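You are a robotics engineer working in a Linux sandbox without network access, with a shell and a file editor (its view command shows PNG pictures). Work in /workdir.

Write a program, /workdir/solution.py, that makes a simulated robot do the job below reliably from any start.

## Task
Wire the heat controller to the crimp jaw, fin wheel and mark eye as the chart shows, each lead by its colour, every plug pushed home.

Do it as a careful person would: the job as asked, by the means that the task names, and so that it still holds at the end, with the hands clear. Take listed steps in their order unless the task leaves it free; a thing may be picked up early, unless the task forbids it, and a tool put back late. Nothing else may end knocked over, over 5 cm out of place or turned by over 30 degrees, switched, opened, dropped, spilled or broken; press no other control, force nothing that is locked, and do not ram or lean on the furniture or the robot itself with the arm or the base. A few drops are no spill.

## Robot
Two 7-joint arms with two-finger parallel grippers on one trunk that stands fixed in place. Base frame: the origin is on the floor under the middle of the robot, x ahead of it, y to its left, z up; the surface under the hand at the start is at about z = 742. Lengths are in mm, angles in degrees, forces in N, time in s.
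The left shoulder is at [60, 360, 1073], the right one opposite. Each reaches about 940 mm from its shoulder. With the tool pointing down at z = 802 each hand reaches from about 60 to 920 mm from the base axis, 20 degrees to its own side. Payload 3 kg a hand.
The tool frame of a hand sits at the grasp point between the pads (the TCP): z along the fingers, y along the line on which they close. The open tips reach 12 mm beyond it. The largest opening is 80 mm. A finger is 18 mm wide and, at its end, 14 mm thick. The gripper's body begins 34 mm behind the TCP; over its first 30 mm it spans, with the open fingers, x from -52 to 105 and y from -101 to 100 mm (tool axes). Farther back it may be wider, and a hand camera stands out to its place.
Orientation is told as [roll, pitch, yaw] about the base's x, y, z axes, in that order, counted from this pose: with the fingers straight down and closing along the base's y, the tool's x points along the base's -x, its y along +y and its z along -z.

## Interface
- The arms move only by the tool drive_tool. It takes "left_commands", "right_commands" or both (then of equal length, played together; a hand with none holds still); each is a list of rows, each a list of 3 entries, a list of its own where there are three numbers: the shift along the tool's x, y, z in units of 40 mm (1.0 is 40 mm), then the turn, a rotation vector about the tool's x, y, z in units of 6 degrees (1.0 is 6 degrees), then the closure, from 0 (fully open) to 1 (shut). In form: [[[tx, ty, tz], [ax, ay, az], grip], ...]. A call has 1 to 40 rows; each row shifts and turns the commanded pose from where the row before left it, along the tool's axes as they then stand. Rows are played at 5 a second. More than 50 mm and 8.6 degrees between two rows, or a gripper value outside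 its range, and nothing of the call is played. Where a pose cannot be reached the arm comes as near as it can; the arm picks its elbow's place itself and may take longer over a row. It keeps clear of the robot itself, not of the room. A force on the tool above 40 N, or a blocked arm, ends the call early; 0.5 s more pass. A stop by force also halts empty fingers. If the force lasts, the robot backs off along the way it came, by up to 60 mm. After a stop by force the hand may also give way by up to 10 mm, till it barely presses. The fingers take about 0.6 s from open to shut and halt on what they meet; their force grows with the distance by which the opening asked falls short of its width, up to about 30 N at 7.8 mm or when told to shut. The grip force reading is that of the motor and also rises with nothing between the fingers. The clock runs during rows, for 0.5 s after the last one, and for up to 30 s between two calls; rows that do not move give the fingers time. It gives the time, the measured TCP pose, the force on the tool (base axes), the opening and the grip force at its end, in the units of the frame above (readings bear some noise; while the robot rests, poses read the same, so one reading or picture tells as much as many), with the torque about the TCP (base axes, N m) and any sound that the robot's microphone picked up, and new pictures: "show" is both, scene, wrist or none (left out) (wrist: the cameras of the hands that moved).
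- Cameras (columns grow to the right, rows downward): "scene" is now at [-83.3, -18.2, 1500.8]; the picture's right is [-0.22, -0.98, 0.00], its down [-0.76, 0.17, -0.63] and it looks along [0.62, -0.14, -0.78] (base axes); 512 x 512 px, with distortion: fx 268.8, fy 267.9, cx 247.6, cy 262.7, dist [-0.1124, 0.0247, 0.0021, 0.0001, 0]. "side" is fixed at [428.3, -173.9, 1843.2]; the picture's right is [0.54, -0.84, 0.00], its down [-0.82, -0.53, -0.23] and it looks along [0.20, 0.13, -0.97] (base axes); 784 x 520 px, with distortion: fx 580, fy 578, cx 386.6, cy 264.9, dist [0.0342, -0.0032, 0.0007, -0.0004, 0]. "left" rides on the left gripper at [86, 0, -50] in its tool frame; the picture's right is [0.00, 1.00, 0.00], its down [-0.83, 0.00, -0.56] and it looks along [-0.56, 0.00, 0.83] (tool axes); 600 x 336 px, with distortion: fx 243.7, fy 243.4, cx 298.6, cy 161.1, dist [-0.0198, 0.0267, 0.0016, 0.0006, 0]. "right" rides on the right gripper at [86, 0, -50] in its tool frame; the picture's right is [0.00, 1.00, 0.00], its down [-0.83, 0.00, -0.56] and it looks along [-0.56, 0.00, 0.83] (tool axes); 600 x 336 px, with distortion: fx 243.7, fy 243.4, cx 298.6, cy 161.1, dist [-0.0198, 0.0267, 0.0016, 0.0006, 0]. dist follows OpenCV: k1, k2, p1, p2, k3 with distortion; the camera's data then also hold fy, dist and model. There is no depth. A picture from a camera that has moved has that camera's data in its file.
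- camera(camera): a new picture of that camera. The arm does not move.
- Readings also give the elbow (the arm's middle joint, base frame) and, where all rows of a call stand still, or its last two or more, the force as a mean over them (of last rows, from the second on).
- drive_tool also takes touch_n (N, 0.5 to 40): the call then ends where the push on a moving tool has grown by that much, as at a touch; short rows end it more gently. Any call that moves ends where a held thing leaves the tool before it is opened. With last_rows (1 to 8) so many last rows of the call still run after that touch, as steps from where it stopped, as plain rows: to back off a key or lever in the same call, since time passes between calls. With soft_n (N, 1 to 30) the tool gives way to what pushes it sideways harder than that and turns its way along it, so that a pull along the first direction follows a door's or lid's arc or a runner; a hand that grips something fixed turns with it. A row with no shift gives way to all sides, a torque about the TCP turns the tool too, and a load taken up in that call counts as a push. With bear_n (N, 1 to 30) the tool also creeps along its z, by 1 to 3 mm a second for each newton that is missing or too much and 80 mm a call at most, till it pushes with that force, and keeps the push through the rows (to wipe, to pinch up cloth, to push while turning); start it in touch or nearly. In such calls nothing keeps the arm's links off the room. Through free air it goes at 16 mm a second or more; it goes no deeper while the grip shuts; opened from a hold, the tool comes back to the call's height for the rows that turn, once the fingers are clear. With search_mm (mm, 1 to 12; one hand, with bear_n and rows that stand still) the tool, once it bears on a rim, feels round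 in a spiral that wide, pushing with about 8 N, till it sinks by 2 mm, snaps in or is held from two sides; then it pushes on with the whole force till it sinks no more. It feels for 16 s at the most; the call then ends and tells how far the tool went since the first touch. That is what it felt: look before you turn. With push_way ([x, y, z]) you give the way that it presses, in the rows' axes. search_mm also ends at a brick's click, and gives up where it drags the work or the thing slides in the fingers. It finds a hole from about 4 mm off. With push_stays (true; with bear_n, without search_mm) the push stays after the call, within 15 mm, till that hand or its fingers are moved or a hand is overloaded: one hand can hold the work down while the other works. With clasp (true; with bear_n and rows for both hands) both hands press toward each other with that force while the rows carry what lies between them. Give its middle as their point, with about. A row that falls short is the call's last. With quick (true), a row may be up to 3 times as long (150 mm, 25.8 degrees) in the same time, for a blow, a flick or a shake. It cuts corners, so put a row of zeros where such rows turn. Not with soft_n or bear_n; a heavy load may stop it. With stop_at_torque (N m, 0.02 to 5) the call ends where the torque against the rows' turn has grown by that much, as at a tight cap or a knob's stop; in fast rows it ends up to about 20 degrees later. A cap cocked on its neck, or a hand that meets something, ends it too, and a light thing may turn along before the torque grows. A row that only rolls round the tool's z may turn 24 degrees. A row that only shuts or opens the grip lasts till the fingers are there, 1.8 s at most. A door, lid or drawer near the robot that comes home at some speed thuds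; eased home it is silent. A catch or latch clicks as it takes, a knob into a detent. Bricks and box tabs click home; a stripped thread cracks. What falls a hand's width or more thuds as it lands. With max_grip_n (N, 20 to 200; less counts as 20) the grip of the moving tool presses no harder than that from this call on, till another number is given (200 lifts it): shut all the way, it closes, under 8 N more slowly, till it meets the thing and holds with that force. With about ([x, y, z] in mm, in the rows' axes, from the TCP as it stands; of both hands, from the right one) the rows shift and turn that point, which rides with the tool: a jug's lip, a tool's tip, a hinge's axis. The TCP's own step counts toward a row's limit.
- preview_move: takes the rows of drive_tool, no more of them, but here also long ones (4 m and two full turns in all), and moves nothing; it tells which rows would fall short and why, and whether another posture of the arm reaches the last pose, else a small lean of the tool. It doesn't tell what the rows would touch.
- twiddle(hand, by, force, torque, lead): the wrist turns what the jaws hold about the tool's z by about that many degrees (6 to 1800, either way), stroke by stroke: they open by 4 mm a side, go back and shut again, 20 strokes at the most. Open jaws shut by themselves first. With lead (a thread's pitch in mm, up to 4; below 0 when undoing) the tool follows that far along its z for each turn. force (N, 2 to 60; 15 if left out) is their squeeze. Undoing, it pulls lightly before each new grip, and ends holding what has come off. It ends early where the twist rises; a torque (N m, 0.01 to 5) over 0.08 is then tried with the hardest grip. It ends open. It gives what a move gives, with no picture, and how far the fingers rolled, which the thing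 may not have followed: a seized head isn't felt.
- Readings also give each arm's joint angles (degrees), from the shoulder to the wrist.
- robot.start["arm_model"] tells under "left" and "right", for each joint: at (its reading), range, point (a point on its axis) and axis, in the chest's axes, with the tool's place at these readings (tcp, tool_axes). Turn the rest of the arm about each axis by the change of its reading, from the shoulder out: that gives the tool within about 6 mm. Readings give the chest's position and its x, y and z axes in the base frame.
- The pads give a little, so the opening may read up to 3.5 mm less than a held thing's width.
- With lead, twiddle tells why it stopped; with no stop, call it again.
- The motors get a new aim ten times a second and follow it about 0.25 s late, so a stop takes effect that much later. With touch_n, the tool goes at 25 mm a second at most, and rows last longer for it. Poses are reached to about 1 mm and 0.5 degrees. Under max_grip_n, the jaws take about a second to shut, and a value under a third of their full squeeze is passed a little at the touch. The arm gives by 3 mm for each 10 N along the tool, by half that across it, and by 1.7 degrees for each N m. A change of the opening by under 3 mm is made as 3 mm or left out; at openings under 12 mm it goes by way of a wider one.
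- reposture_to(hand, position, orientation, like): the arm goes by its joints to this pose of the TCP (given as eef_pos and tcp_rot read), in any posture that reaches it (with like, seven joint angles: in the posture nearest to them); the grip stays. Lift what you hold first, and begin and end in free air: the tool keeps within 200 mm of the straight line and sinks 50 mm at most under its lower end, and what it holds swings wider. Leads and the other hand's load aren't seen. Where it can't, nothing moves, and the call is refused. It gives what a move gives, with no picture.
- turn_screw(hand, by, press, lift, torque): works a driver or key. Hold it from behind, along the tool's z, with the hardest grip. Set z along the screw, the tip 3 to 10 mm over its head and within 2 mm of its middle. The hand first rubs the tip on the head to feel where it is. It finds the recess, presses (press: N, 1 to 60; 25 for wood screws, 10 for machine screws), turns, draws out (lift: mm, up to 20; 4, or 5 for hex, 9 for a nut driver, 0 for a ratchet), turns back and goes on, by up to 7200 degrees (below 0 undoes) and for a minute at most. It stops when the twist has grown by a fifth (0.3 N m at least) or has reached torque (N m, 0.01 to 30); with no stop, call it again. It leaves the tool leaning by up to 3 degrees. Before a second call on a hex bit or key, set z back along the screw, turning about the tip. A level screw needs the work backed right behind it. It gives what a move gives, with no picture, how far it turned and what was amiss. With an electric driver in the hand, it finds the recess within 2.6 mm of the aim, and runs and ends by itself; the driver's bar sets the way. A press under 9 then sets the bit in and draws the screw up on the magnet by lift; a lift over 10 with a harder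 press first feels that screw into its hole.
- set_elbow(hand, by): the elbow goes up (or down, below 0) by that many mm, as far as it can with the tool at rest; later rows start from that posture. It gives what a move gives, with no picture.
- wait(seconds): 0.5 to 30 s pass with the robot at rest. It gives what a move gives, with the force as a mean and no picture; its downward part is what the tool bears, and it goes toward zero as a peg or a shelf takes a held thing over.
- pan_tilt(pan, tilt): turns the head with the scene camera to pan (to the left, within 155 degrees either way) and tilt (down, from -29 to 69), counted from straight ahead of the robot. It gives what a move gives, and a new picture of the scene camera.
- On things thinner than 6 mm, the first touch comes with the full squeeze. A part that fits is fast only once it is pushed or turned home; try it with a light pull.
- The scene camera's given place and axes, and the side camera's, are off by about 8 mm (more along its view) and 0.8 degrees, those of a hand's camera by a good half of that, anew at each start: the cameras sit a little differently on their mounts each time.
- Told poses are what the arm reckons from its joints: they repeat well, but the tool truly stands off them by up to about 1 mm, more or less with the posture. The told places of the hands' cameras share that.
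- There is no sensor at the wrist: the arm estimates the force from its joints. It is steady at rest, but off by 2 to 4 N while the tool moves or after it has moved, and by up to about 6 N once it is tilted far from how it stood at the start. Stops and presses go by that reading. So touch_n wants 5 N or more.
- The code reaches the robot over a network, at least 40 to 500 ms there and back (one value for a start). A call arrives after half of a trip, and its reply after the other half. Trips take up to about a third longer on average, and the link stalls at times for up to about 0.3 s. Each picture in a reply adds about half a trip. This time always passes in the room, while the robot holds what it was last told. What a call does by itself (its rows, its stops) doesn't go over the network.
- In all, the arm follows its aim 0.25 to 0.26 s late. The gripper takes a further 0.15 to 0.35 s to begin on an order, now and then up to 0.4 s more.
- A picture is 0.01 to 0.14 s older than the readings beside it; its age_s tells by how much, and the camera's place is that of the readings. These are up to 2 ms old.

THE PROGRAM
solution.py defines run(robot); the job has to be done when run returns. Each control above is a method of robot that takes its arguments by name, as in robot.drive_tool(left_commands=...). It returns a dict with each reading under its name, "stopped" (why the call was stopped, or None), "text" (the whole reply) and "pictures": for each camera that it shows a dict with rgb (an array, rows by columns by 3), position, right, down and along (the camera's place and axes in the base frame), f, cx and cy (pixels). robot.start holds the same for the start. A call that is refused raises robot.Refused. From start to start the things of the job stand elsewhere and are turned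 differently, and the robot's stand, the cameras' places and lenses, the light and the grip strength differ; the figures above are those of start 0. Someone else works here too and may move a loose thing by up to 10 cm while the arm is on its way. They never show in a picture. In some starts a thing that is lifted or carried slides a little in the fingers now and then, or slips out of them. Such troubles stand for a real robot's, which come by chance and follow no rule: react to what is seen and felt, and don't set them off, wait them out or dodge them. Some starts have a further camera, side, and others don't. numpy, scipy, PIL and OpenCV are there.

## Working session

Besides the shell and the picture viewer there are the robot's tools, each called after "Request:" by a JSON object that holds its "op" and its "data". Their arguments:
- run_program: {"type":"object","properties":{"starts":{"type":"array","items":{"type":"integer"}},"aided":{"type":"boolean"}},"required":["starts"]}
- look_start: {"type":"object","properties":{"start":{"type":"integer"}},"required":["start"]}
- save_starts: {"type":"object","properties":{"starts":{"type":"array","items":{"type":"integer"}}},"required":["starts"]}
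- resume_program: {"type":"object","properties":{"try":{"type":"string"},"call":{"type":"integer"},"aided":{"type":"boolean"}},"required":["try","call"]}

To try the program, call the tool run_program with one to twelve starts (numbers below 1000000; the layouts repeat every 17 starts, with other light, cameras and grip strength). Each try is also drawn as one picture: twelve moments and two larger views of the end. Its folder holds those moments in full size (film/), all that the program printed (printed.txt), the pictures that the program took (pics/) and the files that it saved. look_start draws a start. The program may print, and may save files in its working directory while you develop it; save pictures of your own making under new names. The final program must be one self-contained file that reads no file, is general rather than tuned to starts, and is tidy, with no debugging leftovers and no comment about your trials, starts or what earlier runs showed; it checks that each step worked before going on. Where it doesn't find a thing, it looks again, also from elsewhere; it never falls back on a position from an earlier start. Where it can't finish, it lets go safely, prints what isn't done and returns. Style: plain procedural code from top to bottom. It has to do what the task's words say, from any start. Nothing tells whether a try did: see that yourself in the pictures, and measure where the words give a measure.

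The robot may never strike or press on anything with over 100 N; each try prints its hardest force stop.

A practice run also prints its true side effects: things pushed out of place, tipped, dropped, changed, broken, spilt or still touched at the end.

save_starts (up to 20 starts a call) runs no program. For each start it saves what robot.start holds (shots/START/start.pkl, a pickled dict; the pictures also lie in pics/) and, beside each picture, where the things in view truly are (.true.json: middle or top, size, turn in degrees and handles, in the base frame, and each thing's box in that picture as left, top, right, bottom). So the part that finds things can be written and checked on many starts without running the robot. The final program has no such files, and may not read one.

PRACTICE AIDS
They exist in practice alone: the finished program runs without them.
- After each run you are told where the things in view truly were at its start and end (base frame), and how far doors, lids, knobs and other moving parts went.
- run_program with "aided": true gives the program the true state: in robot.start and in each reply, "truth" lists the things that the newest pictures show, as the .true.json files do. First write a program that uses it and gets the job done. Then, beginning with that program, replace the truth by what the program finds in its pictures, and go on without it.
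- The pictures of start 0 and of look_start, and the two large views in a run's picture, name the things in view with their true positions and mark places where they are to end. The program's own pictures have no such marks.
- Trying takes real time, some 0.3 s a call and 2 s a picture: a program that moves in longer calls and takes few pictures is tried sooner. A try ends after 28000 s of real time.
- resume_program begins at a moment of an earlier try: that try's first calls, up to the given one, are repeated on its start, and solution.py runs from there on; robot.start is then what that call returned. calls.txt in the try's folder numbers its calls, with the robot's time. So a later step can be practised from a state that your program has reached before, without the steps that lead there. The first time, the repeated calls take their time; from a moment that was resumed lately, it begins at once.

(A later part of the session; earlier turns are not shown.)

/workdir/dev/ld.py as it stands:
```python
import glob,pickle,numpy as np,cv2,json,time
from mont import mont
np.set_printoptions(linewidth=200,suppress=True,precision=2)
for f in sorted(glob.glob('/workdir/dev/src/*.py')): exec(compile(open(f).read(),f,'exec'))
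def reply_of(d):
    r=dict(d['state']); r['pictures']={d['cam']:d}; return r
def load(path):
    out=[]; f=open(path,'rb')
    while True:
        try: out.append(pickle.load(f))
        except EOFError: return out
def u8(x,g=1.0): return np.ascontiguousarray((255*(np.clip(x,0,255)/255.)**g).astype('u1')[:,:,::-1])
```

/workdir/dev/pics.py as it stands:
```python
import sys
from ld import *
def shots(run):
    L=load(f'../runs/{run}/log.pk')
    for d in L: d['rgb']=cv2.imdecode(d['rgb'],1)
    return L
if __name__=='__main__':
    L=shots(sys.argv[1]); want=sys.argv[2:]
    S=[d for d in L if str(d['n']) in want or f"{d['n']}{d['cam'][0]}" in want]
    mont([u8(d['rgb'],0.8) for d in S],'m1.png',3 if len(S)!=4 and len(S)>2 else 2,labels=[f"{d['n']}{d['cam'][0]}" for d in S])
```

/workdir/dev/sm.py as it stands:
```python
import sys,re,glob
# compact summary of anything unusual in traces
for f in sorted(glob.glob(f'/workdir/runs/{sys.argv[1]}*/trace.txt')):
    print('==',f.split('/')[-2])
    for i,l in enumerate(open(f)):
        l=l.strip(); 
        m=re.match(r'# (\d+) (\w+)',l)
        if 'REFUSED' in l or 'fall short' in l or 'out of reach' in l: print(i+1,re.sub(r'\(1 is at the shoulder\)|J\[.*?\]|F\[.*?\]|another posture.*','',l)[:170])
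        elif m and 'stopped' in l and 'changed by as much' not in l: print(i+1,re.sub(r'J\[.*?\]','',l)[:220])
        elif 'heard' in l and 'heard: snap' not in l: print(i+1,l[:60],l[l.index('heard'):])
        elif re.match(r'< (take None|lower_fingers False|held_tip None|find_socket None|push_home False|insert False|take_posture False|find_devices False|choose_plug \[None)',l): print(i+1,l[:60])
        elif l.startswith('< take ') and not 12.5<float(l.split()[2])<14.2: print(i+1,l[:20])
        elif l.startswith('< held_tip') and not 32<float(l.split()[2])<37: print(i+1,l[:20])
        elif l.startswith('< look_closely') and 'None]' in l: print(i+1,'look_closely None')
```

```bash
cd /workdir/dev; wc -l src/*.py dbg.py sm.py pics.py; cat src/10_head.py src/20_geom.py
```

```text
   24 src/10_head.py
  155 src/20_geom.py
  174 src/30_dev.py
  178 src/35_leads.py
  138 src/50_move.py
  463 src/60_job.py
   60 dbg.py
   14 sm.py
   10 pics.py
 1216 total
"""Wires the heat controller to the crimp jaw, the fin wheel and the mark eye.

Lengths are in mm, angles in degrees, forces in N; places are in the base frame.
"""
import cv2
import numpy as np
from scipy.ndimage import map_coordinates
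from scipy.optimize import least_squares, minimize
from scipy.spatial import cKDTree
from scipy.spatial.transform import Rotation

HANDS = ("left", "right")
UP = np.array([0.0, 0.0, 1.0])
TOOL_DOWN = np.diag([-1.0, 1.0, -1.0])

# The wiring chart: a lead's colour, and the two sockets that it joins.
CHART = {
    "green": (("controller", "1"), ("crimp jaw", "probe")),
    "red": (("controller", "2"), ("crimp jaw", "heat")),
    "yellow": (("controller", "3"), ("mark eye", "signal")),
    "blue": (("controller", "4"), ("fin wheel", "probe")),
    "orange": (("controller", "5"), ("fin wheel", "heat")),
}
COLOURS = tuple(CHART)


# ---------------------------------------------------------------- geometry

def turn(axis, angle):
    return Rotation.from_euler(axis, angle, degrees=True).as_matrix()


def ahead(yaw):
    return np.array([np.cos(np.radians(yaw)), np.sin(np.radians(yaw)), 0.0])


def rightward(yaw):
    return ahead(yaw - 90.0)


def bearing(vector):
    return float(np.degrees(np.arctan2(vector[1], vector[0])))


def wrap(angle):
    return (angle + 180.0) % 360.0 - 180.0


def ramp(value, low, high):
    return np.clip((value - low) / (high - low), 0.0, 1.0)


def pose_at(place, yaw, tilt):
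    """A hand's pose: its camera is on the side toward yaw, and its fingers lean that way by tilt."""
    return np.array([*place, yaw, tilt], float)


def shifted(pose, shift):
    return pose + np.append(shift, (0.0, 0.0))


def frame_of(pose):
    return pose[:3], turn("z", pose[3]) @ turn("y", -pose[4]) @ TOOL_DOWN @ turn("z", 180.0)


def pose_of(frame, near_yaw):
    place, axes = frame
    yaw = near_yaw + wrap(bearing(axes[:, 1]) + 90.0 - near_yaw)
    return pose_at(place, yaw, np.degrees(np.arctan2(axes[:, 2] @ ahead(yaw), -axes[2, 2])))


def poses_along(start, goals, stride, swing):
    """Steps that lead from start through the goals, none longer than stride or turning by more than swing."""
    poses = []
    for goal in goals:
        change = goal - start
        count = int(np.ceil(max(np.linalg.norm(change[:3]) / stride, np.hypot(*change[3:]) / swing, 0.5)))
        poses.extend(np.linspace(start, goal, count + 1)[1:])
        start = goal
    return poses


def along_and_across(points, place, yaw):
    return (points - place) @ ahead(yaw), (points - place) @ rightward(yaw)


def told_frame(reply, hand):
    axes = Rotation.from_euler("xyz", reply[hand + "_tcp_rot"], degrees=True).as_matrix() @ TOOL_DOWN
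    return np.array(reply[hand + "_eef_pos"], float), axes


def angle_between(axes, other):
    return float(np.degrees(Rotation.from_matrix(axes.T @ other).magnitude()))


# ---------------------------------------------------------------- pictures

def make_view(picture, mount_error=(0.0, 0.0, 0.0)):
    """A picture with its camera; mount_error is given in the camera's own axes."""
    left, _, right = np.linalg.svd(np.array([picture["right"], picture["down"], picture["along"]], float))
    axes = left @ right
    rgb = np.asarray(picture["rgb"], np.float32)
    return {"rgb": rgb, "log": np.log(rgb.mean(axis=2) + 12.0), "axes": axes,
            "place": np.array(picture["position"], float) + np.asarray(mount_error) @ axes,
            "focal": np.array([picture["f"], picture.get("fy", picture["f"])]),
            "centre": np.array([picture["cx"], picture["cy"]]),
            "dist": np.array(picture.get("dist", np.zeros(5)), float)}


def project(view, points):
    """The pixels of points, and whether they lie in the picture."""
    local = (points - view["place"]) @ view["axes"].T
    depth = np.maximum(local[..., 2], 1.0)
    x, y = np.clip(local[..., 0] / depth, -3, 3), np.clip(local[..., 1] / depth, -3, 3)
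    k1, k2, p1, p2, k3 = view["dist"]
    r = x * x + y * y
    gain = 1 + r * (k1 + r * (k2 + r * k3))
    u = view["focal"][0] * (x * gain + 2 * p1 * x * y + p2 * (r + 2 * x * x)) + view["centre"][0]
    v = view["focal"][1] * (y * gain + p1 * (r + 2 * y * y) + 2 * p2 * x * y) + view["centre"][1]
    height, width = view["log"].shape
    return u, v, (local[..., 2] > 1) & (u >= 0) & (v >= 0) & (u <= width - 1) & (v <= height - 1)


def sample(view, image, points):
    u, v, _ = project(view, points)
    return map_coordinates(image, [v, u], order=1, mode="nearest")


def plane_grid(origin, across, along, columns, rows):
    return origin + columns[None, :, None] * across + rows[:, None, None] * along


def rectify(view, image, grid):
    """The image as it falls on a grid of points, and which of them are in the picture."""
    u, v, inside = project(view, grid)
    return cv2.remap(image, u.astype(np.float32), v.astype(np.float32), cv2.INTER_LINEAR,
                     borderMode=cv2.BORDER_REPLICATE), inside


def blur(image, sigma):
    return cv2.GaussianBlur(image, (0, 0), sigma)


def finger_edges(opening):
    """Points on the fingers' edges (tool axes), with the way to their brighter side and a weight."""
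    edges = (((9, 8.75, -3.5), (9, 8.75, 9.0), (0, 1, 0), 1.0),
             ((6, 8.0, -4.9), (-7, 8.0, -4.9), (0, 0.55, -0.83), 1.0),
             ((9, 13.75, -3.5), (9, 13.75, 9.0), (0, -1, 0), 0.5),
             ((9, 16.0, -6.0), (9, 22.5, -15.6), (0, -0.83, -0.55), 0.5),
             ((9, 9.7, 10.6), (9, 12.8, 10.6), (0, 0, -1), 0.3))
    points, ways, weights = [], [], []
    for side in (1, -1):
        mirror = np.array([1, side, 1])
        for first, last, way, weight in edges:
            points.append((np.linspace(first, last, 8) + [0, opening / 2, 0]) * mirror)
            ways.append(np.tile(way * mirror, (8, 1)))
            weights.append(np.full(8, weight))
    return np.concatenate(points), np.concatenate(ways), np.concatenate(weights)


def find_mount_error(reply, hand):
    """How far a hand's camera stands off its told place, from where its fingers show, and the fit's contrast."""
    view = make_view(reply["pictures"][hand])
    place, axes = told_frame(reply, hand)
    points, ways, weights = finger_edges(reply[hand + "_opening"])
    points, ways = place + points @ axes.T, ways @ axes.T

    def contrast(errors, image, reach):
        moved = points - (errors @ view["axes"])[..., None, :]
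        step = sample(view, image, moved + reach * ways) - sample(view, image, moved - reach * ways)
        return np.tanh(step / 1.5) @ weights / weights.sum()

    span = np.arange(-14.0, 14.1, 1.0)
    errors = np.stack(np.meshgrid(span, span, 2 * span), axis=-1).reshape(-1, 3)
    error = errors[np.argmax(contrast(errors, blur(view["log"], 1.2), 1.3))]
    image = blur(view["log"], 0.8)
    fit = minimize(lambda e: -contrast(e, image, 0.5), error, method="Nelder-Mead",
                   options={"initial_simplex": error + np.vstack([np.zeros(3), 0.7 * np.eye(3)]), "xatol": 0.02})
    return fit.x, float(contrast(fit.x, image, 1.3))
```

```bash
cd /workdir/dev; cat src/50_move.py src/60_job.py
```

```text
# ---------------------------------------------------------------- moving

FULL_OPENING = 80.0
WORK_TILT = 45.0
WORK_POSTURES = ([-70.0, 35.0, 80.0, 130.0, -95.0, 35.0, -100.0], [-30.0, 25.0, 55.0, 125.0, -70.0, 45.0, -110.0])


def box_points(low, high):
    spans = [np.linspace(a, b, int((b - a) / 14.0) + 2) for a, b in zip(low, high)]
    points = np.stack(np.meshgrid(*spans), axis=-1).reshape(-1, 3)
    return points[((points == low) | (points == high)).any(axis=1)]


# The hand's outside in the tool's axes: fingers, body, the plug on its back, camera and wrist.
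HAND_POINTS = np.concatenate([
    box_points((-9, -26, -6), (9, 26, 11.5)), box_points((-9, -40, -36), (9, 40, -20)),
    box_points((-20, -100, -115), (20, 100, -36)), box_points((-52, -15, -85), (-28, 15, -50)),
    [(x, y, z) for x, z in ((50, -75), (75.5, -66), (85, -59), (94.5, -52), (103.5, -62), (112.5, -73), (94.5, -88))
     for y in (-16, 0, 16)],
    box_points((-45, -45, -200), (45, 45, -115))])


def fingertip_drop(tilt):
    """How far the fingers' lowest edge lies under the TCP."""
    return 11.5 * np.cos(np.radians(tilt)) + 9.0 * abs(np.sin(np.radians(tilt)))


def clearance(cell, poses):
    """The least room between the hand and the devices, the seated plugs or what stands behind them."""
    behind = np.array([[-900.0, -400.0, 0.0], [900.0, -100.0, 500.0]])
    boxes = np.array([*device_boxes(cell), behind, *(seated_box(cell, socket) for socket in cell["seated"])])
    least = np.inf
    for pose in [poses[0]] + poses_along(poses[0], poses[1:], 20.0, 10.0):
        place, axes = frame_of(pose)
        points = row_measures(cell, place + HAND_POINTS @ axes.T)[:, None]
        least = min(least, np.maximum(boxes[:, 0] - points, points - boxes[:, 1]).max(axis=2).min())
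    return least


def note_reply(cell, reply):
    cell["reply"] = reply
    for hand in HANDS:
        cell["frame"][hand] = told_frame(reply, hand)


def rows_through(cell, hand, goals, stride=35.0, swing=7.0):
    """The rows that take a hand from its commanded pose through the goals, and the pose after each."""
    place, axes = cell["aim"][hand]
    rows, after = [], []
    for pose in poses_along(cell["pose"][hand], goals, stride, swing):
        goal, goal_axes = frame_of(pose)
        twist = Rotation.from_matrix(axes.T @ goal_axes).as_rotvec(degrees=True)
        count = int(np.linalg.norm(twist) / (swing + 1.5)) + 1
        for share in np.arange(count, 0, -1):
            shift = (goal - place) / share
            rows.append([(axes.T @ shift / 40.0).tolist(), (twist / count / 6.0).tolist(), cell["closure"][hand]])
            place, axes = place + shift, axes @ Rotation.from_rotvec(twist / count, degrees=True).as_matrix()
            after.append(pose)
    return rows, after


def drive(cell, ways, opening=None, stride=35.0, look=False, pressing=False, **options):
    """Leads each hand through its goals. Tells whether they all got there."""
    plans = {}
    for hand, goals in ways.items():
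        if opening is not None:
            cell["closure"][hand] = 1.0 - opening / FULL_OPENING
        plans[hand] = rows_through(cell, hand, goals, stride)
    count = max(len(rows) for rows, _ in plans.values()) + 2 * look
    for hand, (rows, after) in plans.items():
        after += [after[-1]] * (count - len(rows))
        rows += [[[0, 0, 0], [0, 0, 0], cell["closure"][hand]]] * (count - len(rows))
    for first in range(0, count, 40):
        last = min(first + 40, count)
        if look and last == count:
            options["show"] = "wrist"
        reply = cell["robot"].drive_tool(**{hand + "_commands": rows[first:last] for hand, (rows, _) in plans.items()},
                                         **options)
        note_reply(cell, reply)
        arrived = not reply["stopped"]
        for hand, (_, after) in plans.items():
            place, axes = cell["frame"][hand]
            goal, goal_axes = frame_of(after[last - 1])
            miss = max(np.linalg.norm(goal - place), 1.3 * angle_between(goal_axes, axes))
            if reply["stopped"] or (miss > 1.6 and not pressing):
                nearest = min(after[first:last], key=lambda pose: np.linalg.norm(pose[:3] - place)
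                              + angle_between(frame_of(pose)[1], axes))
                cell["aim"][hand], cell["pose"][hand] = (place, axes), pose_of((place, axes), nearest[3])
                arrived = arrived and miss < 4.0
            else:
                cell["aim"][hand], cell["pose"][hand] = (goal, goal_axes), after[last - 1]
        if not arrived:
            return False
    return True


def set_opening(cell, hand, opening):
    """Works the fingers with the hand at rest, and gives the opening that they came to."""
    cell["closure"][hand] = 1.0 - opening / FULL_OPENING
    reached = np.inf
    for _ in range(3):
        note_reply(cell, cell["robot"].drive_tool(**{hand + "_commands": [[[0, 0, 0], [0, 0, 0], cell["closure"][hand]]]}))
        before, reached = reached, cell["reply"][hand + "_opening"]
        if abs(reached - opening) < 2.0 or abs(reached - before) < 0.3:
            break
    return reached


def in_reach(cell, hand, goals):
    rows, _ = rows_through(cell, hand, goals, stride=150.0, swing=25.0)
    try:
        return "every row is in reach" in cell["robot"].preview_move(**{hand + "_commands": rows[:40]})["text"]
    except cell["robot"].Refused:
        return False


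def take_posture(cell, hand, pose):
    """Brings an arm by its joints into the posture with the elbow out, in which it can work low and leaning."""
    place, axes = frame_of(pose)
    angles = Rotation.from_matrix(axes @ TOOL_DOWN).as_euler("xyz", degrees=True)
    for joints in WORK_POSTURES:
        try:
            note_reply(cell, cell["robot"].reposture_to(hand=hand, position=place.tolist(), orientation=angles.tolist(),
                                                        like=joints))
        except cell["robot"].Refused:
            continue
        cell["aim"][hand] = cell["frame"][hand]
        cell["pose"][hand] = pose_of(cell["frame"][hand], pose[3])
        return np.linalg.norm(cell["frame"][hand][0] - place) < 5.0
    return False


def view_of(cell, hand):
    """The picture that came with the last reply, or else a new one."""
    picture = (cell["reply"].get("pictures") or {}).get(hand) or cell["robot"].camera(camera=hand)["pictures"][hand]
    return make_view(picture, cell["mount"][hand])


# ---------------------------------------------------------------- looking round

def find_devices(cell):
    """Sets up the cameras and finds the four devices. Tells whether it did."""
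    pictures, errors = [], {hand: [] for hand in HANDS}

    def look_from(poses):
        drive(cell, {hand: [pose] for hand, pose in zip(HANDS, poses)}, opening=FULL_OPENING, look=True)
        for hand in cell["reply"].get("pictures") or {}:
            pictures.append((hand, cell["reply"]["pictures"][hand]))
            errors[hand].append(find_mount_error(cell["reply"], hand))
            best = sorted(errors[hand], key=lambda fit: -fit[1])[:3]
            cell["mount"][hand] = np.median([error for error, _ in best], axis=0)
        return [make_view(picture, cell["mount"][hand]) for hand, picture in pictures]

    controller = None
    for x, z, pairs in ((480.0, 1000.0, ((40.0, -400.0), (300.0, -130.0))), (430.0, 960.0, ((170.0, -260.0), (420.0, 0.0)))):
        for pair in pairs:
            views = look_from([pose_at((x, y, z), 180.0, -20.0) for y in pair])
        controller = fit_device("controller", search_controller(views), views)
        if controller and controller["score"] > 0.8:
            break
    else:
        return False
    cell.update(devices={"controller": controller["place"]}, yaw=controller["yaw"],
                bench=controller["place"][2] - SOCKET_HEIGHT)

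    for out, up, pairs in ((140.0, 195.0, ((-130.0, 330.0), (-300.0, 130.0))), (190.0, 165.0, ((-380.0, 420.0), (-200.0, 230.0)))):
        first = len(pictures)
        for pair in pairs:
            views = look_from([pose_at(row_place(cell, right, out, up), cell["yaw"] + 180.0, -22.0) for right in pair])
        fits = {name: fit_device(name, controller if name == "controller" else search_beside(name, controller, views[first:]),
                                 views) for name in DEVICES}
        if all(fit and fit["score"] > 0.72 for fit in fits.values()):
            cell.update(devices={name: fit["place"] for name, fit in fits.items()},
                        yaw=float(np.median([fit["yaw"] for fit in fits.values()])),
                        bench=float(np.median([fit["place"][2] for fit in fits.values()])) - SOCKET_HEIGHT)
            cell["colours"] = {hand: learn_colours([view for view, (owner, _) in zip(views, pictures) if owner == hand],
                                                   controller) for hand in HANDS}
            return True
    return False


def rest_pose(cell, hand):
    """Where a hand waits, clear of the work and of the other hand."""
    side = 1.0 if hand == "left" else -1.0
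    return pose_at((560.0, 400.0 * side, cell["bench"] + 260.0), 15.0 * side, 22.0)


def rise(cell, hand):
    """Takes a hand from where it worked to free air above the devices."""
    here = cell["pose"][hand]
    out = row_measures(cell, here[:3])[1]
    low = shifted(here, max(cell["bench"] + 95.0 - here[2], 0.0) * UP)
    high = shifted(here, max(cell["bench"] + 215.0 - here[2], 0.0) * UP - max(110.0 - out, 0.0) * ahead(cell["yaw"]))
    return [low, high]


def go_to(cell, goals, look=False):
    """Takes open hands through free air to their goals, by a change of posture where they can't get there otherwise."""
    ways = {hand: rise(cell, hand) + [goal] for hand, goal in goals.items()}
    if drive(cell, ways, look=look):
        return True
    for hand, goal in goals.items():
        if not drive(cell, {hand: rise(cell, hand) + [goal]}):
            take_posture(cell, hand, goal)
    return drive(cell, {hand: [goal] for hand, goal in goals.items()}, look=look)


def survey_bench(cell, spread=0.0, out=130.0):
    """Looks down on the whole bench with both hands."""
    poses = {hand: pose_at(row_place(cell, right, out, 215.0), cell["yaw"], 22.0)
             for hand, right in zip(HANDS, (-190.0 - spread, 220.0 + spread))}
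    for hand in HANDS:
        cell["closure"][hand] = 0.0 if cell["pose"][hand][2] > cell["bench"] + 90.0 else cell["closure"][hand]
    go_to(cell, poses, look=True)
    return [read_bench(cell, hand) for hand in HANDS]


def still_seated(cell, sights, colour, socket):
    """Whether some sight shows a plug of that colour at its place in the socket."""
    home = np.append(cell["seated"][socket][:2], cell["bench"] + SOCKET_HEIGHT)
    for sight in sights:
        if project(sight["view"], home)[2]:
            plug = fit_plug(sight["view"], sight["masks"][colour], home)
            if plug["score"] > 0.8 and abs(wrap(plug["yaw"] - cell["yaw"])) < 20.0:
                return True
    return False


# ---------------------------------------------------------------- choosing a grip

GRIP_BACK = 6.5
GRIP_RISE = 9.0
PLUG_OPENING = 21.0
CABLE_OPENING = 15.0
CARRY_RISE = 65.0
LOOK_GAP = 40.0
SHOULDERS = ((60.0, 360.0), (60.0, -360.0))
EASY_REACH = 570.0
LEAD_ORDER = ("green", "red", "orange", "blue", "yellow")


def things_in_the_way(sight, plug):
    """The places that cables cover, and those that other plugs cover."""
    cables = []
    for colour, places in sight["covered"].items():
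        along, across = along_and_across(places, plug["place"], plug["yaw"])
        own = (colour == plug["colour"]) & (along > -30.0) & (along < 12.0) & (np.abs(across) < 10.5)
        cables.append(places[~own])
    along, across = (values.reshape(-1, 1) for values in np.meshgrid(np.arange(-22.0, 27.0, GRID_STEP),
                                                                     np.arange(-6.0, 6.1, GRID_STEP)))
    plugs = [other["place"] + along * ahead(other["yaw"]) + across * rightward(other["yaw"])
             for other in sight["plugs"] if other is not plug]
    return np.concatenate(cables), np.concatenate(plugs + [np.zeros((0, 3))])


def crowding(things, pose, opening, spared=0.0):
    """The area of cables and plugs that the hand would come down on, or catch besides what it is to grip."""
    lean = abs(pose[4]) / WORK_TILT
    along, across = along_and_across(things[0], pose[:3], pose[3])
    under = (np.abs(along - 2.0 * lean) < 11.0 - 4.5 * lean) & (np.abs(across) < opening / 2 + 14.5) & (np.abs(across) >= spared)
    along, across = along_and_across(things[1], pose[:3], pose[3])
    beside = (np.abs(along - 2.0 * lean) < 11.0 + 2.0 * lean) & (np.abs(across) < opening / 2 + 14.5)
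    behind = (lean > 0.9) & (np.abs(along + 72.0) < 6.0) & (np.abs(across) < 15.0)
    return (under.sum() + 2 * beside.sum() + behind.sum()) * GRID_STEP ** 2


def grip_pose(cell, plug):
    place = plug["place"] - GRIP_BACK * ahead(plug["yaw"]) + GRIP_RISE * UP
    return pose_at(place, cell["yaw"] + wrap(plug["yaw"] - cell["yaw"]), WORK_TILT)


def socket_pose(cell, socket, gap):
    """The hand's pose with the held plug's tip this far before the socket."""
    place = socket_place(cell, socket) - (gap + PLUG_TIP + GRIP_BACK) * ahead(cell["yaw"])
    return pose_at((*place[:2], cell["bench"] + SOCKET_HEIGHT + GRIP_RISE), cell["yaw"], WORK_TILT)


def carry_way(cell, grip, socket):
    """The poses from a grip to the place before the socket, or None if the hand has no room for them."""
    goal = socket_pose(cell, socket, LOOK_GAP)
    for back in (0.0, 35.0, 70.0):
        lifted = shifted(grip, CARRY_RISE * UP)
        way = [lifted, shifted(lifted, -back * ahead(cell["yaw"])), shifted(goal, (lifted[2] - goal[2]) * UP), goal]
        if clearance(cell, [grip] + way) > 4.0:
            return way
    return None


def ready_to_plug(cell, sight, plug, socket):
    """Whether a plug can be taken as it lies and brought straight to its socket."""
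    grip = grip_pose(cell, plug)
    return (abs(grip[3] - cell["yaw"]) < 85.0 and crowding(things_in_the_way(sight, plug), grip, PLUG_OPENING) < 14.0
            and carry_way(cell, grip, socket) is not None)


def choose_plug(cell, sight):
    """The loose plug to deal with next and its socket: a lead's left plug goes to its left socket."""
    choices = []
    for colour, sockets in CHART.items():
        free = sorted((socket for socket in sockets if socket not in cell["seated"]),
                      key=lambda socket: row_measures(cell, socket_place(cell, socket))[0])
        plugs = sorted((plug for plug in sight["plugs"] if plug["colour"] == colour), key=lambda plug: -plug["score"])
        plugs = sorted(plugs[:len(free)], key=lambda plug: row_measures(cell, plug["place"])[0])
        if len(plugs) < len(free):
            free.sort(key=lambda socket: sum(np.linalg.norm(socket_place(cell, socket) - plug["place"]) for plug in plugs))
        for plug, socket in zip(plugs, free):
            cost = (400.0 * LEAD_ORDER.index(colour) + np.linalg.norm(socket_place(cell, socket) - plug["place"])
                    + 3000.0 * (not ready_to_plug(cell, sight, plug, socket)) + 900.0 * cell["tries"].get(socket, 0))
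            choices.append((cost, plug, socket))
    return min(choices, key=lambda choice: choice[0])[1:] if choices else (None, None)


def free_spot(cell, sight, plug, socket):
    """A place on the bench where a plug would be easy to take: clear, in good reach, and on the way to its socket."""
    ends = [row_measures(cell, socket_place(cell, end))[0] for end in CHART[plug["colour"]]]
    others = dict(sight, covered={colour: places for colour, places in sight["covered"].items() if colour != plug["colour"]})
    near = cKDTree(np.concatenate([*things_in_the_way(others, plug), [[0.0, 0.0, 0.0]]]))
    spots = np.array([row_place(cell, right, out, PLUG_RADIUS) for right in np.arange(min(ends) - 130.0, max(ends) + 130.0, 8.0)
                      for out in np.arange(76.0, 215.0, 8.0)])
    room = np.min([near.query(spots + along * ahead(cell["yaw"]))[0] for along in (-20.0, -5.0, 12.0)], axis=0)
    target = socket_place(cell, socket) - 120.0 * ahead(cell["yaw"])
    costs = (np.linalg.norm(spots - plug["place"], axis=1) ** 2
             + 0.5 * cell["tries"][socket] * np.linalg.norm(spots - target, axis=1) ** 2) / 300.0
    costs += 12.0 * np.maximum(44.0 - room, 0.0) + 1.5 * np.maximum(110.0 - row_measures(cell, spots)[:, 1], 0.0)
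    costs += 4.0 * np.maximum(EASY_REACH - cKDTree(SHOULDERS).query(spots[:, :2])[0], 0.0)
    for end in cell["seated"].keys() & set(CHART[plug["colour"]]):
        costs += 4.0 * np.maximum(np.linalg.norm(spots - socket_place(cell, end), axis=1) - 330.0, 0.0)
    return spots[np.argmin(costs)]


def shifting_ways(cell, sight, plug, spot):
    """Ways to take a plug by its body or its cable from above and lay it at the spot, the best first."""
    things = things_in_the_way(sight, plug)
    holds = [{"place": plug["place"] - distance * ahead(plug["yaw"]), "yaw": plug["yaw"], "distance": distance}
             for distance in (5.0, -2.0, -11.0)]
    holds += [hold for hold in trace_cable(sight, plug) if hold["distance"] > 36.0]
    ways = []
    for hold in holds:
        on_cable = hold["distance"] > 30.0
        opening = CABLE_OPENING if on_cable else PLUG_OPENING
        turned = wrap(hold["yaw"] - cell["yaw"])
        for flip in (0.0, 180.0, -180.0):
            for tilt in (0.0, 20.0, -20.0):
                height = cell["bench"] + fingertip_drop(tilt) + (0.6 if on_cable else 1.6)
                grip = pose_at((*hold["place"][:2], height), cell["yaw"] + turned + flip, tilt)
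                laid = pose_at((*(spot - hold["distance"] * ahead(cell["yaw"]))[:2], height), cell["yaw"] + flip, tilt)
                cost = (4.0 * crowding(things, grip, opening, 4.5 * on_cable) + abs(hold["distance"] - 5.0)
                        + abs(tilt) + 0.1 * (abs(turned + flip) + abs(flip)))
                if abs(turned + flip) < 230.0:
                    ways.append({"cost": cost, "grip": grip, "laid": laid, "opening": opening, "hold": hold})
    for way in sorted(ways, key=lambda way: way["cost"]):
        grip, laid = way["grip"], way["laid"]
        if clearance(cell, [grip, shifted(grip, 150.0 * UP)]) > 6.0:
            drawn = shifted(grip, 40.0 * UP - max(130.0 - row_measures(cell, grip[:3])[1], 0.0) * ahead(cell["yaw"]))
            way["carry"] = [shifted(grip, 12.0 * UP), drawn, shifted(laid, 40.0 * UP), shifted(laid, 14.0 * UP)]
            if clearance(cell, way["carry"]) > 4.0:
                yield way


# ---------------------------------------------------------------- handling a plug

def nearest_plug(sight, plug, reach):
    near = [(np.linalg.norm(other["place"] - plug["place"]) + 0.3 * abs(wrap(other["yaw"] - plug["yaw"])), index)
            for index, other in enumerate(sight["plugs"]) if other["colour"] == plug["colour"]]
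    return sight["plugs"][min(near)[1]] if near and min(near)[0] < reach else None


def look_closely(cell, hand, plug):
    """Holds the camera over a plug, following it if it has been moved. Gives the sight and the plug, or None for it."""
    for _ in range(3):
        right, out, _ = row_measures(cell, plug["place"] - 12.0 * ahead(plug["yaw"]))
        hover = pose_at(row_place(cell, right, max(out + 50.0, 85.0), 115.0), cell["yaw"], 36.0)
        drive(cell, {hand: [shifted(hover, 60.0 * UP), hover]}, opening=FULL_OPENING, look=True)
        sight = read_bench(cell, hand)
        seen = nearest_plug(sight, plug, 150.0)
        if seen is None or np.linalg.norm(seen["place"] - plug["place"]) < 35.0:
            break
        plug = seen
    return sight, seen


def approach(cell, hand, grip):
    """The poses from where the hand is to just above a grip."""
    here, above = cell["pose"][hand], shifted(grip, 26.0 * UP)
    for height in (70.0, 110.0, 170.0):
        way = [shifted(here, max(grip[2] + height - here[2], 0.0) * UP), shifted(grip, height * UP), above]
        if clearance(cell, [here] + way) > 4.0:
            break
    return way


def lower_fingers(cell, hand, grip, feel):
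    """Lowers the open fingers to a grip, by way of the bench if they are to feel for it. Tells whether they got there."""
    drop = fingertip_drop(grip[4])
    spare = grip[2] - drop - cell["bench"]
    doubt = 2.5 if cell["felt"] else 4.0
    goal = shifted(grip, -(spare + doubt + 2.0) * UP) if feel else grip
    arrived = drive(cell, {hand: [goal]}, stride=3.0, touch_n=6.5)
    level = cell["frame"][hand][0][2] - drop
    if arrived and not feel:
        return True
    if arrived or level > cell["bench"] + doubt:
        return False
    if feel and hand not in cell["felt"]:
        cell["felt"][hand] = level
        cell["bench"] = float(np.mean(list(cell["felt"].values())))
    return drive(cell, {hand: [pose_at((*grip[:2], level + drop + spare), *grip[3:])]})


def take(cell, hand, plug, grip, opening, hold=None):
    """Grips a plug, or its cable at a hold, after a last look. Gives the opening then, or None."""
    drive(cell, {hand: approach(cell, hand, grip)}, opening=opening, stride=25.0, look=True)
    if np.linalg.norm(cell["frame"][hand][0] - grip[:3] - 26.0 * UP) > 4.0:
        return None
    sight = read_bench(cell, hand)
    if hold and hold["distance"] > 30.0:
        along, across = along_and_across(sight["covered"][plug["colour"]], grip[:3], grip[3])
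        across = across[(np.abs(along) < 7.0) & (np.abs(across) < 8.0)]
        if len(across) < 8:
            return None
        grip = shifted(grip, across.mean() * rightward(grip[3]))
    else:
        seen = fit_plug(sight["view"], sight["masks"][plug["colour"]], plug["place"])
        turned = wrap(seen["yaw"] - plug["yaw"])
        if seen["score"] < 0.8 or abs(turned) > 12.0 or np.linalg.norm(seen["place"] - plug["place"]) > 7.0:
            return None
        grip = grip + np.append(seen["place"] - plug["place"], (turned, 0.0))
    if abs(cell["reply"][hand + "_opening"] - opening) > 2.0:
        set_opening(cell, hand, opening)
    drive(cell, {hand: [shifted(grip, 17.0 * UP)]})
    if not lower_fingers(cell, hand, grip, hand not in cell["felt"] or opening == CABLE_OPENING):
        return None
    return set_opening(cell, hand, 0.0)


def let_go(cell, hand, opening=26.0):
    """Opens the fingers a little and draws them up clear."""
    set_opening(cell, hand, opening)
    here = cell["pose"][hand]
    back = 15.0 * (row_measures(cell, here[:3])[1] < 60.0) * ahead(cell["yaw"])
    drive(cell, {hand: [shifted(here, 18.0 * UP), shifted(here, max(cell["bench"] + 95.0 - here[2], 30.0) * UP - back)]},
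          stride=15.0)


def lay_down(cell, hand):
    """Lowers what the hand holds onto the bench under it and lets go."""
    here = cell["pose"][hand]
    if cell["reply"][hand + "_opening"] > 1.5:
        low = pose_at((*here[:2], cell["bench"] + fingertip_drop(here[4]) + 2.0), *here[3:])
        drive(cell, {hand: [low]}, stride=4.0, touch_n=7.0)
    let_go(cell, hand, 22.0)


def shift_plug(cell, hand, sight, plug, spot):
    """Moves a plug that is hard to take to a free spot, pointing at the devices."""
    for count, way in enumerate(shifting_ways(cell, sight, plug, spot)):
        if count > 12:
            break
        if not in_reach(cell, hand, approach(cell, hand, way["grip"]) + [way["grip"]] + way["carry"] + [way["laid"]]):
            continue
        width = take(cell, hand, plug, way["grip"], way["opening"], way["hold"])
        if width is None or width < 1.5:
            let_go(cell, hand, way["opening"])
            return False
        carried = drive(cell, {hand: way["carry"]}, stride=10.0, touch_n=14.0)
        lay_down(cell, hand)
        return carried
    return False


def held_tip(cell, hand, view, colour):
    """How far the held plug's tip stands before the TCP, or None if the picture doesn't show it held."""
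    mask = lead_masks(view, *cell["colours"][hand], slack=8.0)[colour]
    place, axes = cell["frame"][hand]
    yaw, backs = pose_of((place, axes), cell["yaw"])[3], np.arange(-4.0, 18.0, 0.25)
    along, across = np.meshgrid(np.arange(-5.75, 6.0, 0.5), np.arange(-3.0, 3.1, 1.0))
    edge = place + (PLUG_RADIUS - GRIP_RISE) * UP + (along[..., None] + 7.0) * ahead(yaw) + across[..., None] * rightward(yaw)
    steps = [(sample(view, mask, edge + back * ahead(yaw)) * -np.sign(along)).mean() * 2 for back in backs]
    return PLUG_TIP + backs[np.argmax(steps)] if max(steps) > 0.4 else None


def heard_snap(cell):
    return "snap" in str(cell["reply"].get("heard"))


def push_home(cell, hand, entry):
    """Pushes the held plug in from the pose where its tip is level with the face. Tells whether it snapped in."""
    forward, travel = ahead(cell["yaw"]), PLUG_TIP - SEATED_DEPTH
    idle = np.array(cell["reply"][hand + "_contact_force"])
    for depth in np.arange(2.0, travel + 16.0, 2.5):
        stopped = not drive(cell, {hand: [shifted(entry, depth * forward)]}, stride=2.0, pressing=True)
        sunk = (cell["frame"][hand][0] - entry[:3]) @ forward
        force = (idle - cell["reply"][hand + "_contact_force"]) @ forward
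        if heard_snap(cell):
            return True
        if stopped or force > 31.0 or (force > 9.0 and sunk < 1.5) or sunk > travel + 4.0:
            break
    return False


def ease_off(cell, hand):
    """Takes the push off a hand that presses toward the devices."""
    forward = ahead(cell["yaw"])
    ahead_by = (cell["pose"][hand][:3] - cell["frame"][hand][0]) @ forward
    if ahead_by > 1.0:
        drive(cell, {hand: [shifted(cell["pose"][hand], (1.0 - ahead_by) * forward)]}, stride=4.0, pressing=True)


def insert(cell, hand, colour, socket, height):
    """Lines the held plug up with its socket and pushes it home. Tells whether it is home."""
    forward, before = ahead(cell["yaw"]), cell["pose"][hand]
    view = view_of(cell, hand)
    tip = held_tip(cell, hand, view, colour)
    mouth = find_socket(cell, view, socket, np.append(socket_place(cell, socket)[:2], height - GRIP_RISE))
    if tip is None or mouth is None or not 12.0 < cell["reply"][hand + "_opening"] < 15.0 or tip < 29.0:
        return False
    entry = pose_at(mouth - tip * forward + GRIP_RISE * UP, cell["yaw"], WORK_TILT)
    near = shifted(entry, -5.0 * forward)
    if drive(cell, {hand: [shifted(entry, -14.0 * forward), near]}, stride=5.0, touch_n=10.0):
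        miss = near[:3] - cell["frame"][hand][0]
        home = push_home(cell, hand, shifted(entry, miss - (miss @ forward) * forward))
        ease_off(cell, hand)
        if home:
            cell["seated"][socket] = mouth - SEATED_DEPTH * forward
            return True
    drive(cell, {hand: [shifted(entry, -14.0 * forward), before]}, stride=6.0)
    return False


def plug_in(cell, hand, plug, socket):
    """Takes a plug from the bench and pushes it home in the socket. Tells whether it did."""
    width = take(cell, hand, plug, grip_pose(cell, plug), PLUG_OPENING)
    if width is None or not 12.0 < width < 15.0:
        let_go(cell, hand, PLUG_OPENING)
        return False
    height = cell["frame"][hand][0][2] + SOCKET_HEIGHT - PLUG_RADIUS
    way = carry_way(cell, cell["pose"][hand], socket)
    if way and drive(cell, {hand: way}, stride=20.0, look=True) and insert(cell, hand, plug["colour"], socket, height):
        let_go(cell, hand)
        return True
    lay_down(cell, hand)
    return False


def work_on(cell, overview, plug, socket):
    """Plugs one plug in, or else moves it to where that can be done."""
    middle = (plug["place"][1] + socket_place(cell, socket)[1]) / 2
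    swap = cell["tries"][socket] % 3 == 0 and abs(middle) < 150.0
    hand, idle = HANDS if (middle > 0) != swap else HANDS[::-1]
    go_to(cell, {idle: rest_pose(cell, idle)})
    sight, seen = look_closely(cell, hand, plug)
    if seen is None:
        return
    if ready_to_plug(cell, sight, seen, socket):
        grip = grip_pose(cell, seen)
        way = approach(cell, hand, grip) + [grip] + carry_way(cell, grip, socket) + [socket_pose(cell, socket, -16.0)]
        if in_reach(cell, hand, way):
            plug_in(cell, hand, seen, socket)
            return
    shift_plug(cell, hand, sight, seen, free_spot(cell, overview, plug, socket))


# ---------------------------------------------------------------- the job

def wire_all(cell):
    for hand in HANDS:
        right = -190.0 if hand == "left" else 220.0
        take_posture(cell, hand, pose_at(row_place(cell, right, 130.0, 240.0), cell["yaw"], 30.0))
    for _ in range(26):
        sights = survey_bench(cell)
        for colour, sockets in CHART.items():
            for socket in sockets:
                if socket in cell["seated"] and not still_seated(cell, sights, colour, socket):
                    print("not seen", socket)
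        if len(cell["seated"]) == 10:
            return
        overview = merge_sights(sights)
        plug, socket = choose_plug(cell, overview)
        if plug is None:
            return
        cell["tries"][socket] = cell["tries"].get(socket, 0) + 1
        work_on(cell, overview, plug, socket)


def run(robot):
    cell = {"robot": robot, "frame": {}, "closure": dict.fromkeys(HANDS, 0.0), "mount": {},
            "seated": {}, "tries": {}, "felt": {}}
    note_reply(cell, robot.start)
    cell["aim"] = dict(cell["frame"])
    cell["pose"] = {hand: pose_of(cell["frame"][hand], 180.0) for hand in HANDS}
    if not find_devices(cell):
        print("Not done: the devices were not found, so no lead is plugged in.")
        return
    wire_all(cell)
    go_to(cell, {hand: rest_pose(cell, hand) for hand in HANDS})
    for colour, sockets in CHART.items():
        for socket in sockets:
            if socket not in cell["seated"]:
                print(f"Not done: the {colour} lead is not plugged into {socket[0]} {socket[1]}.")
```

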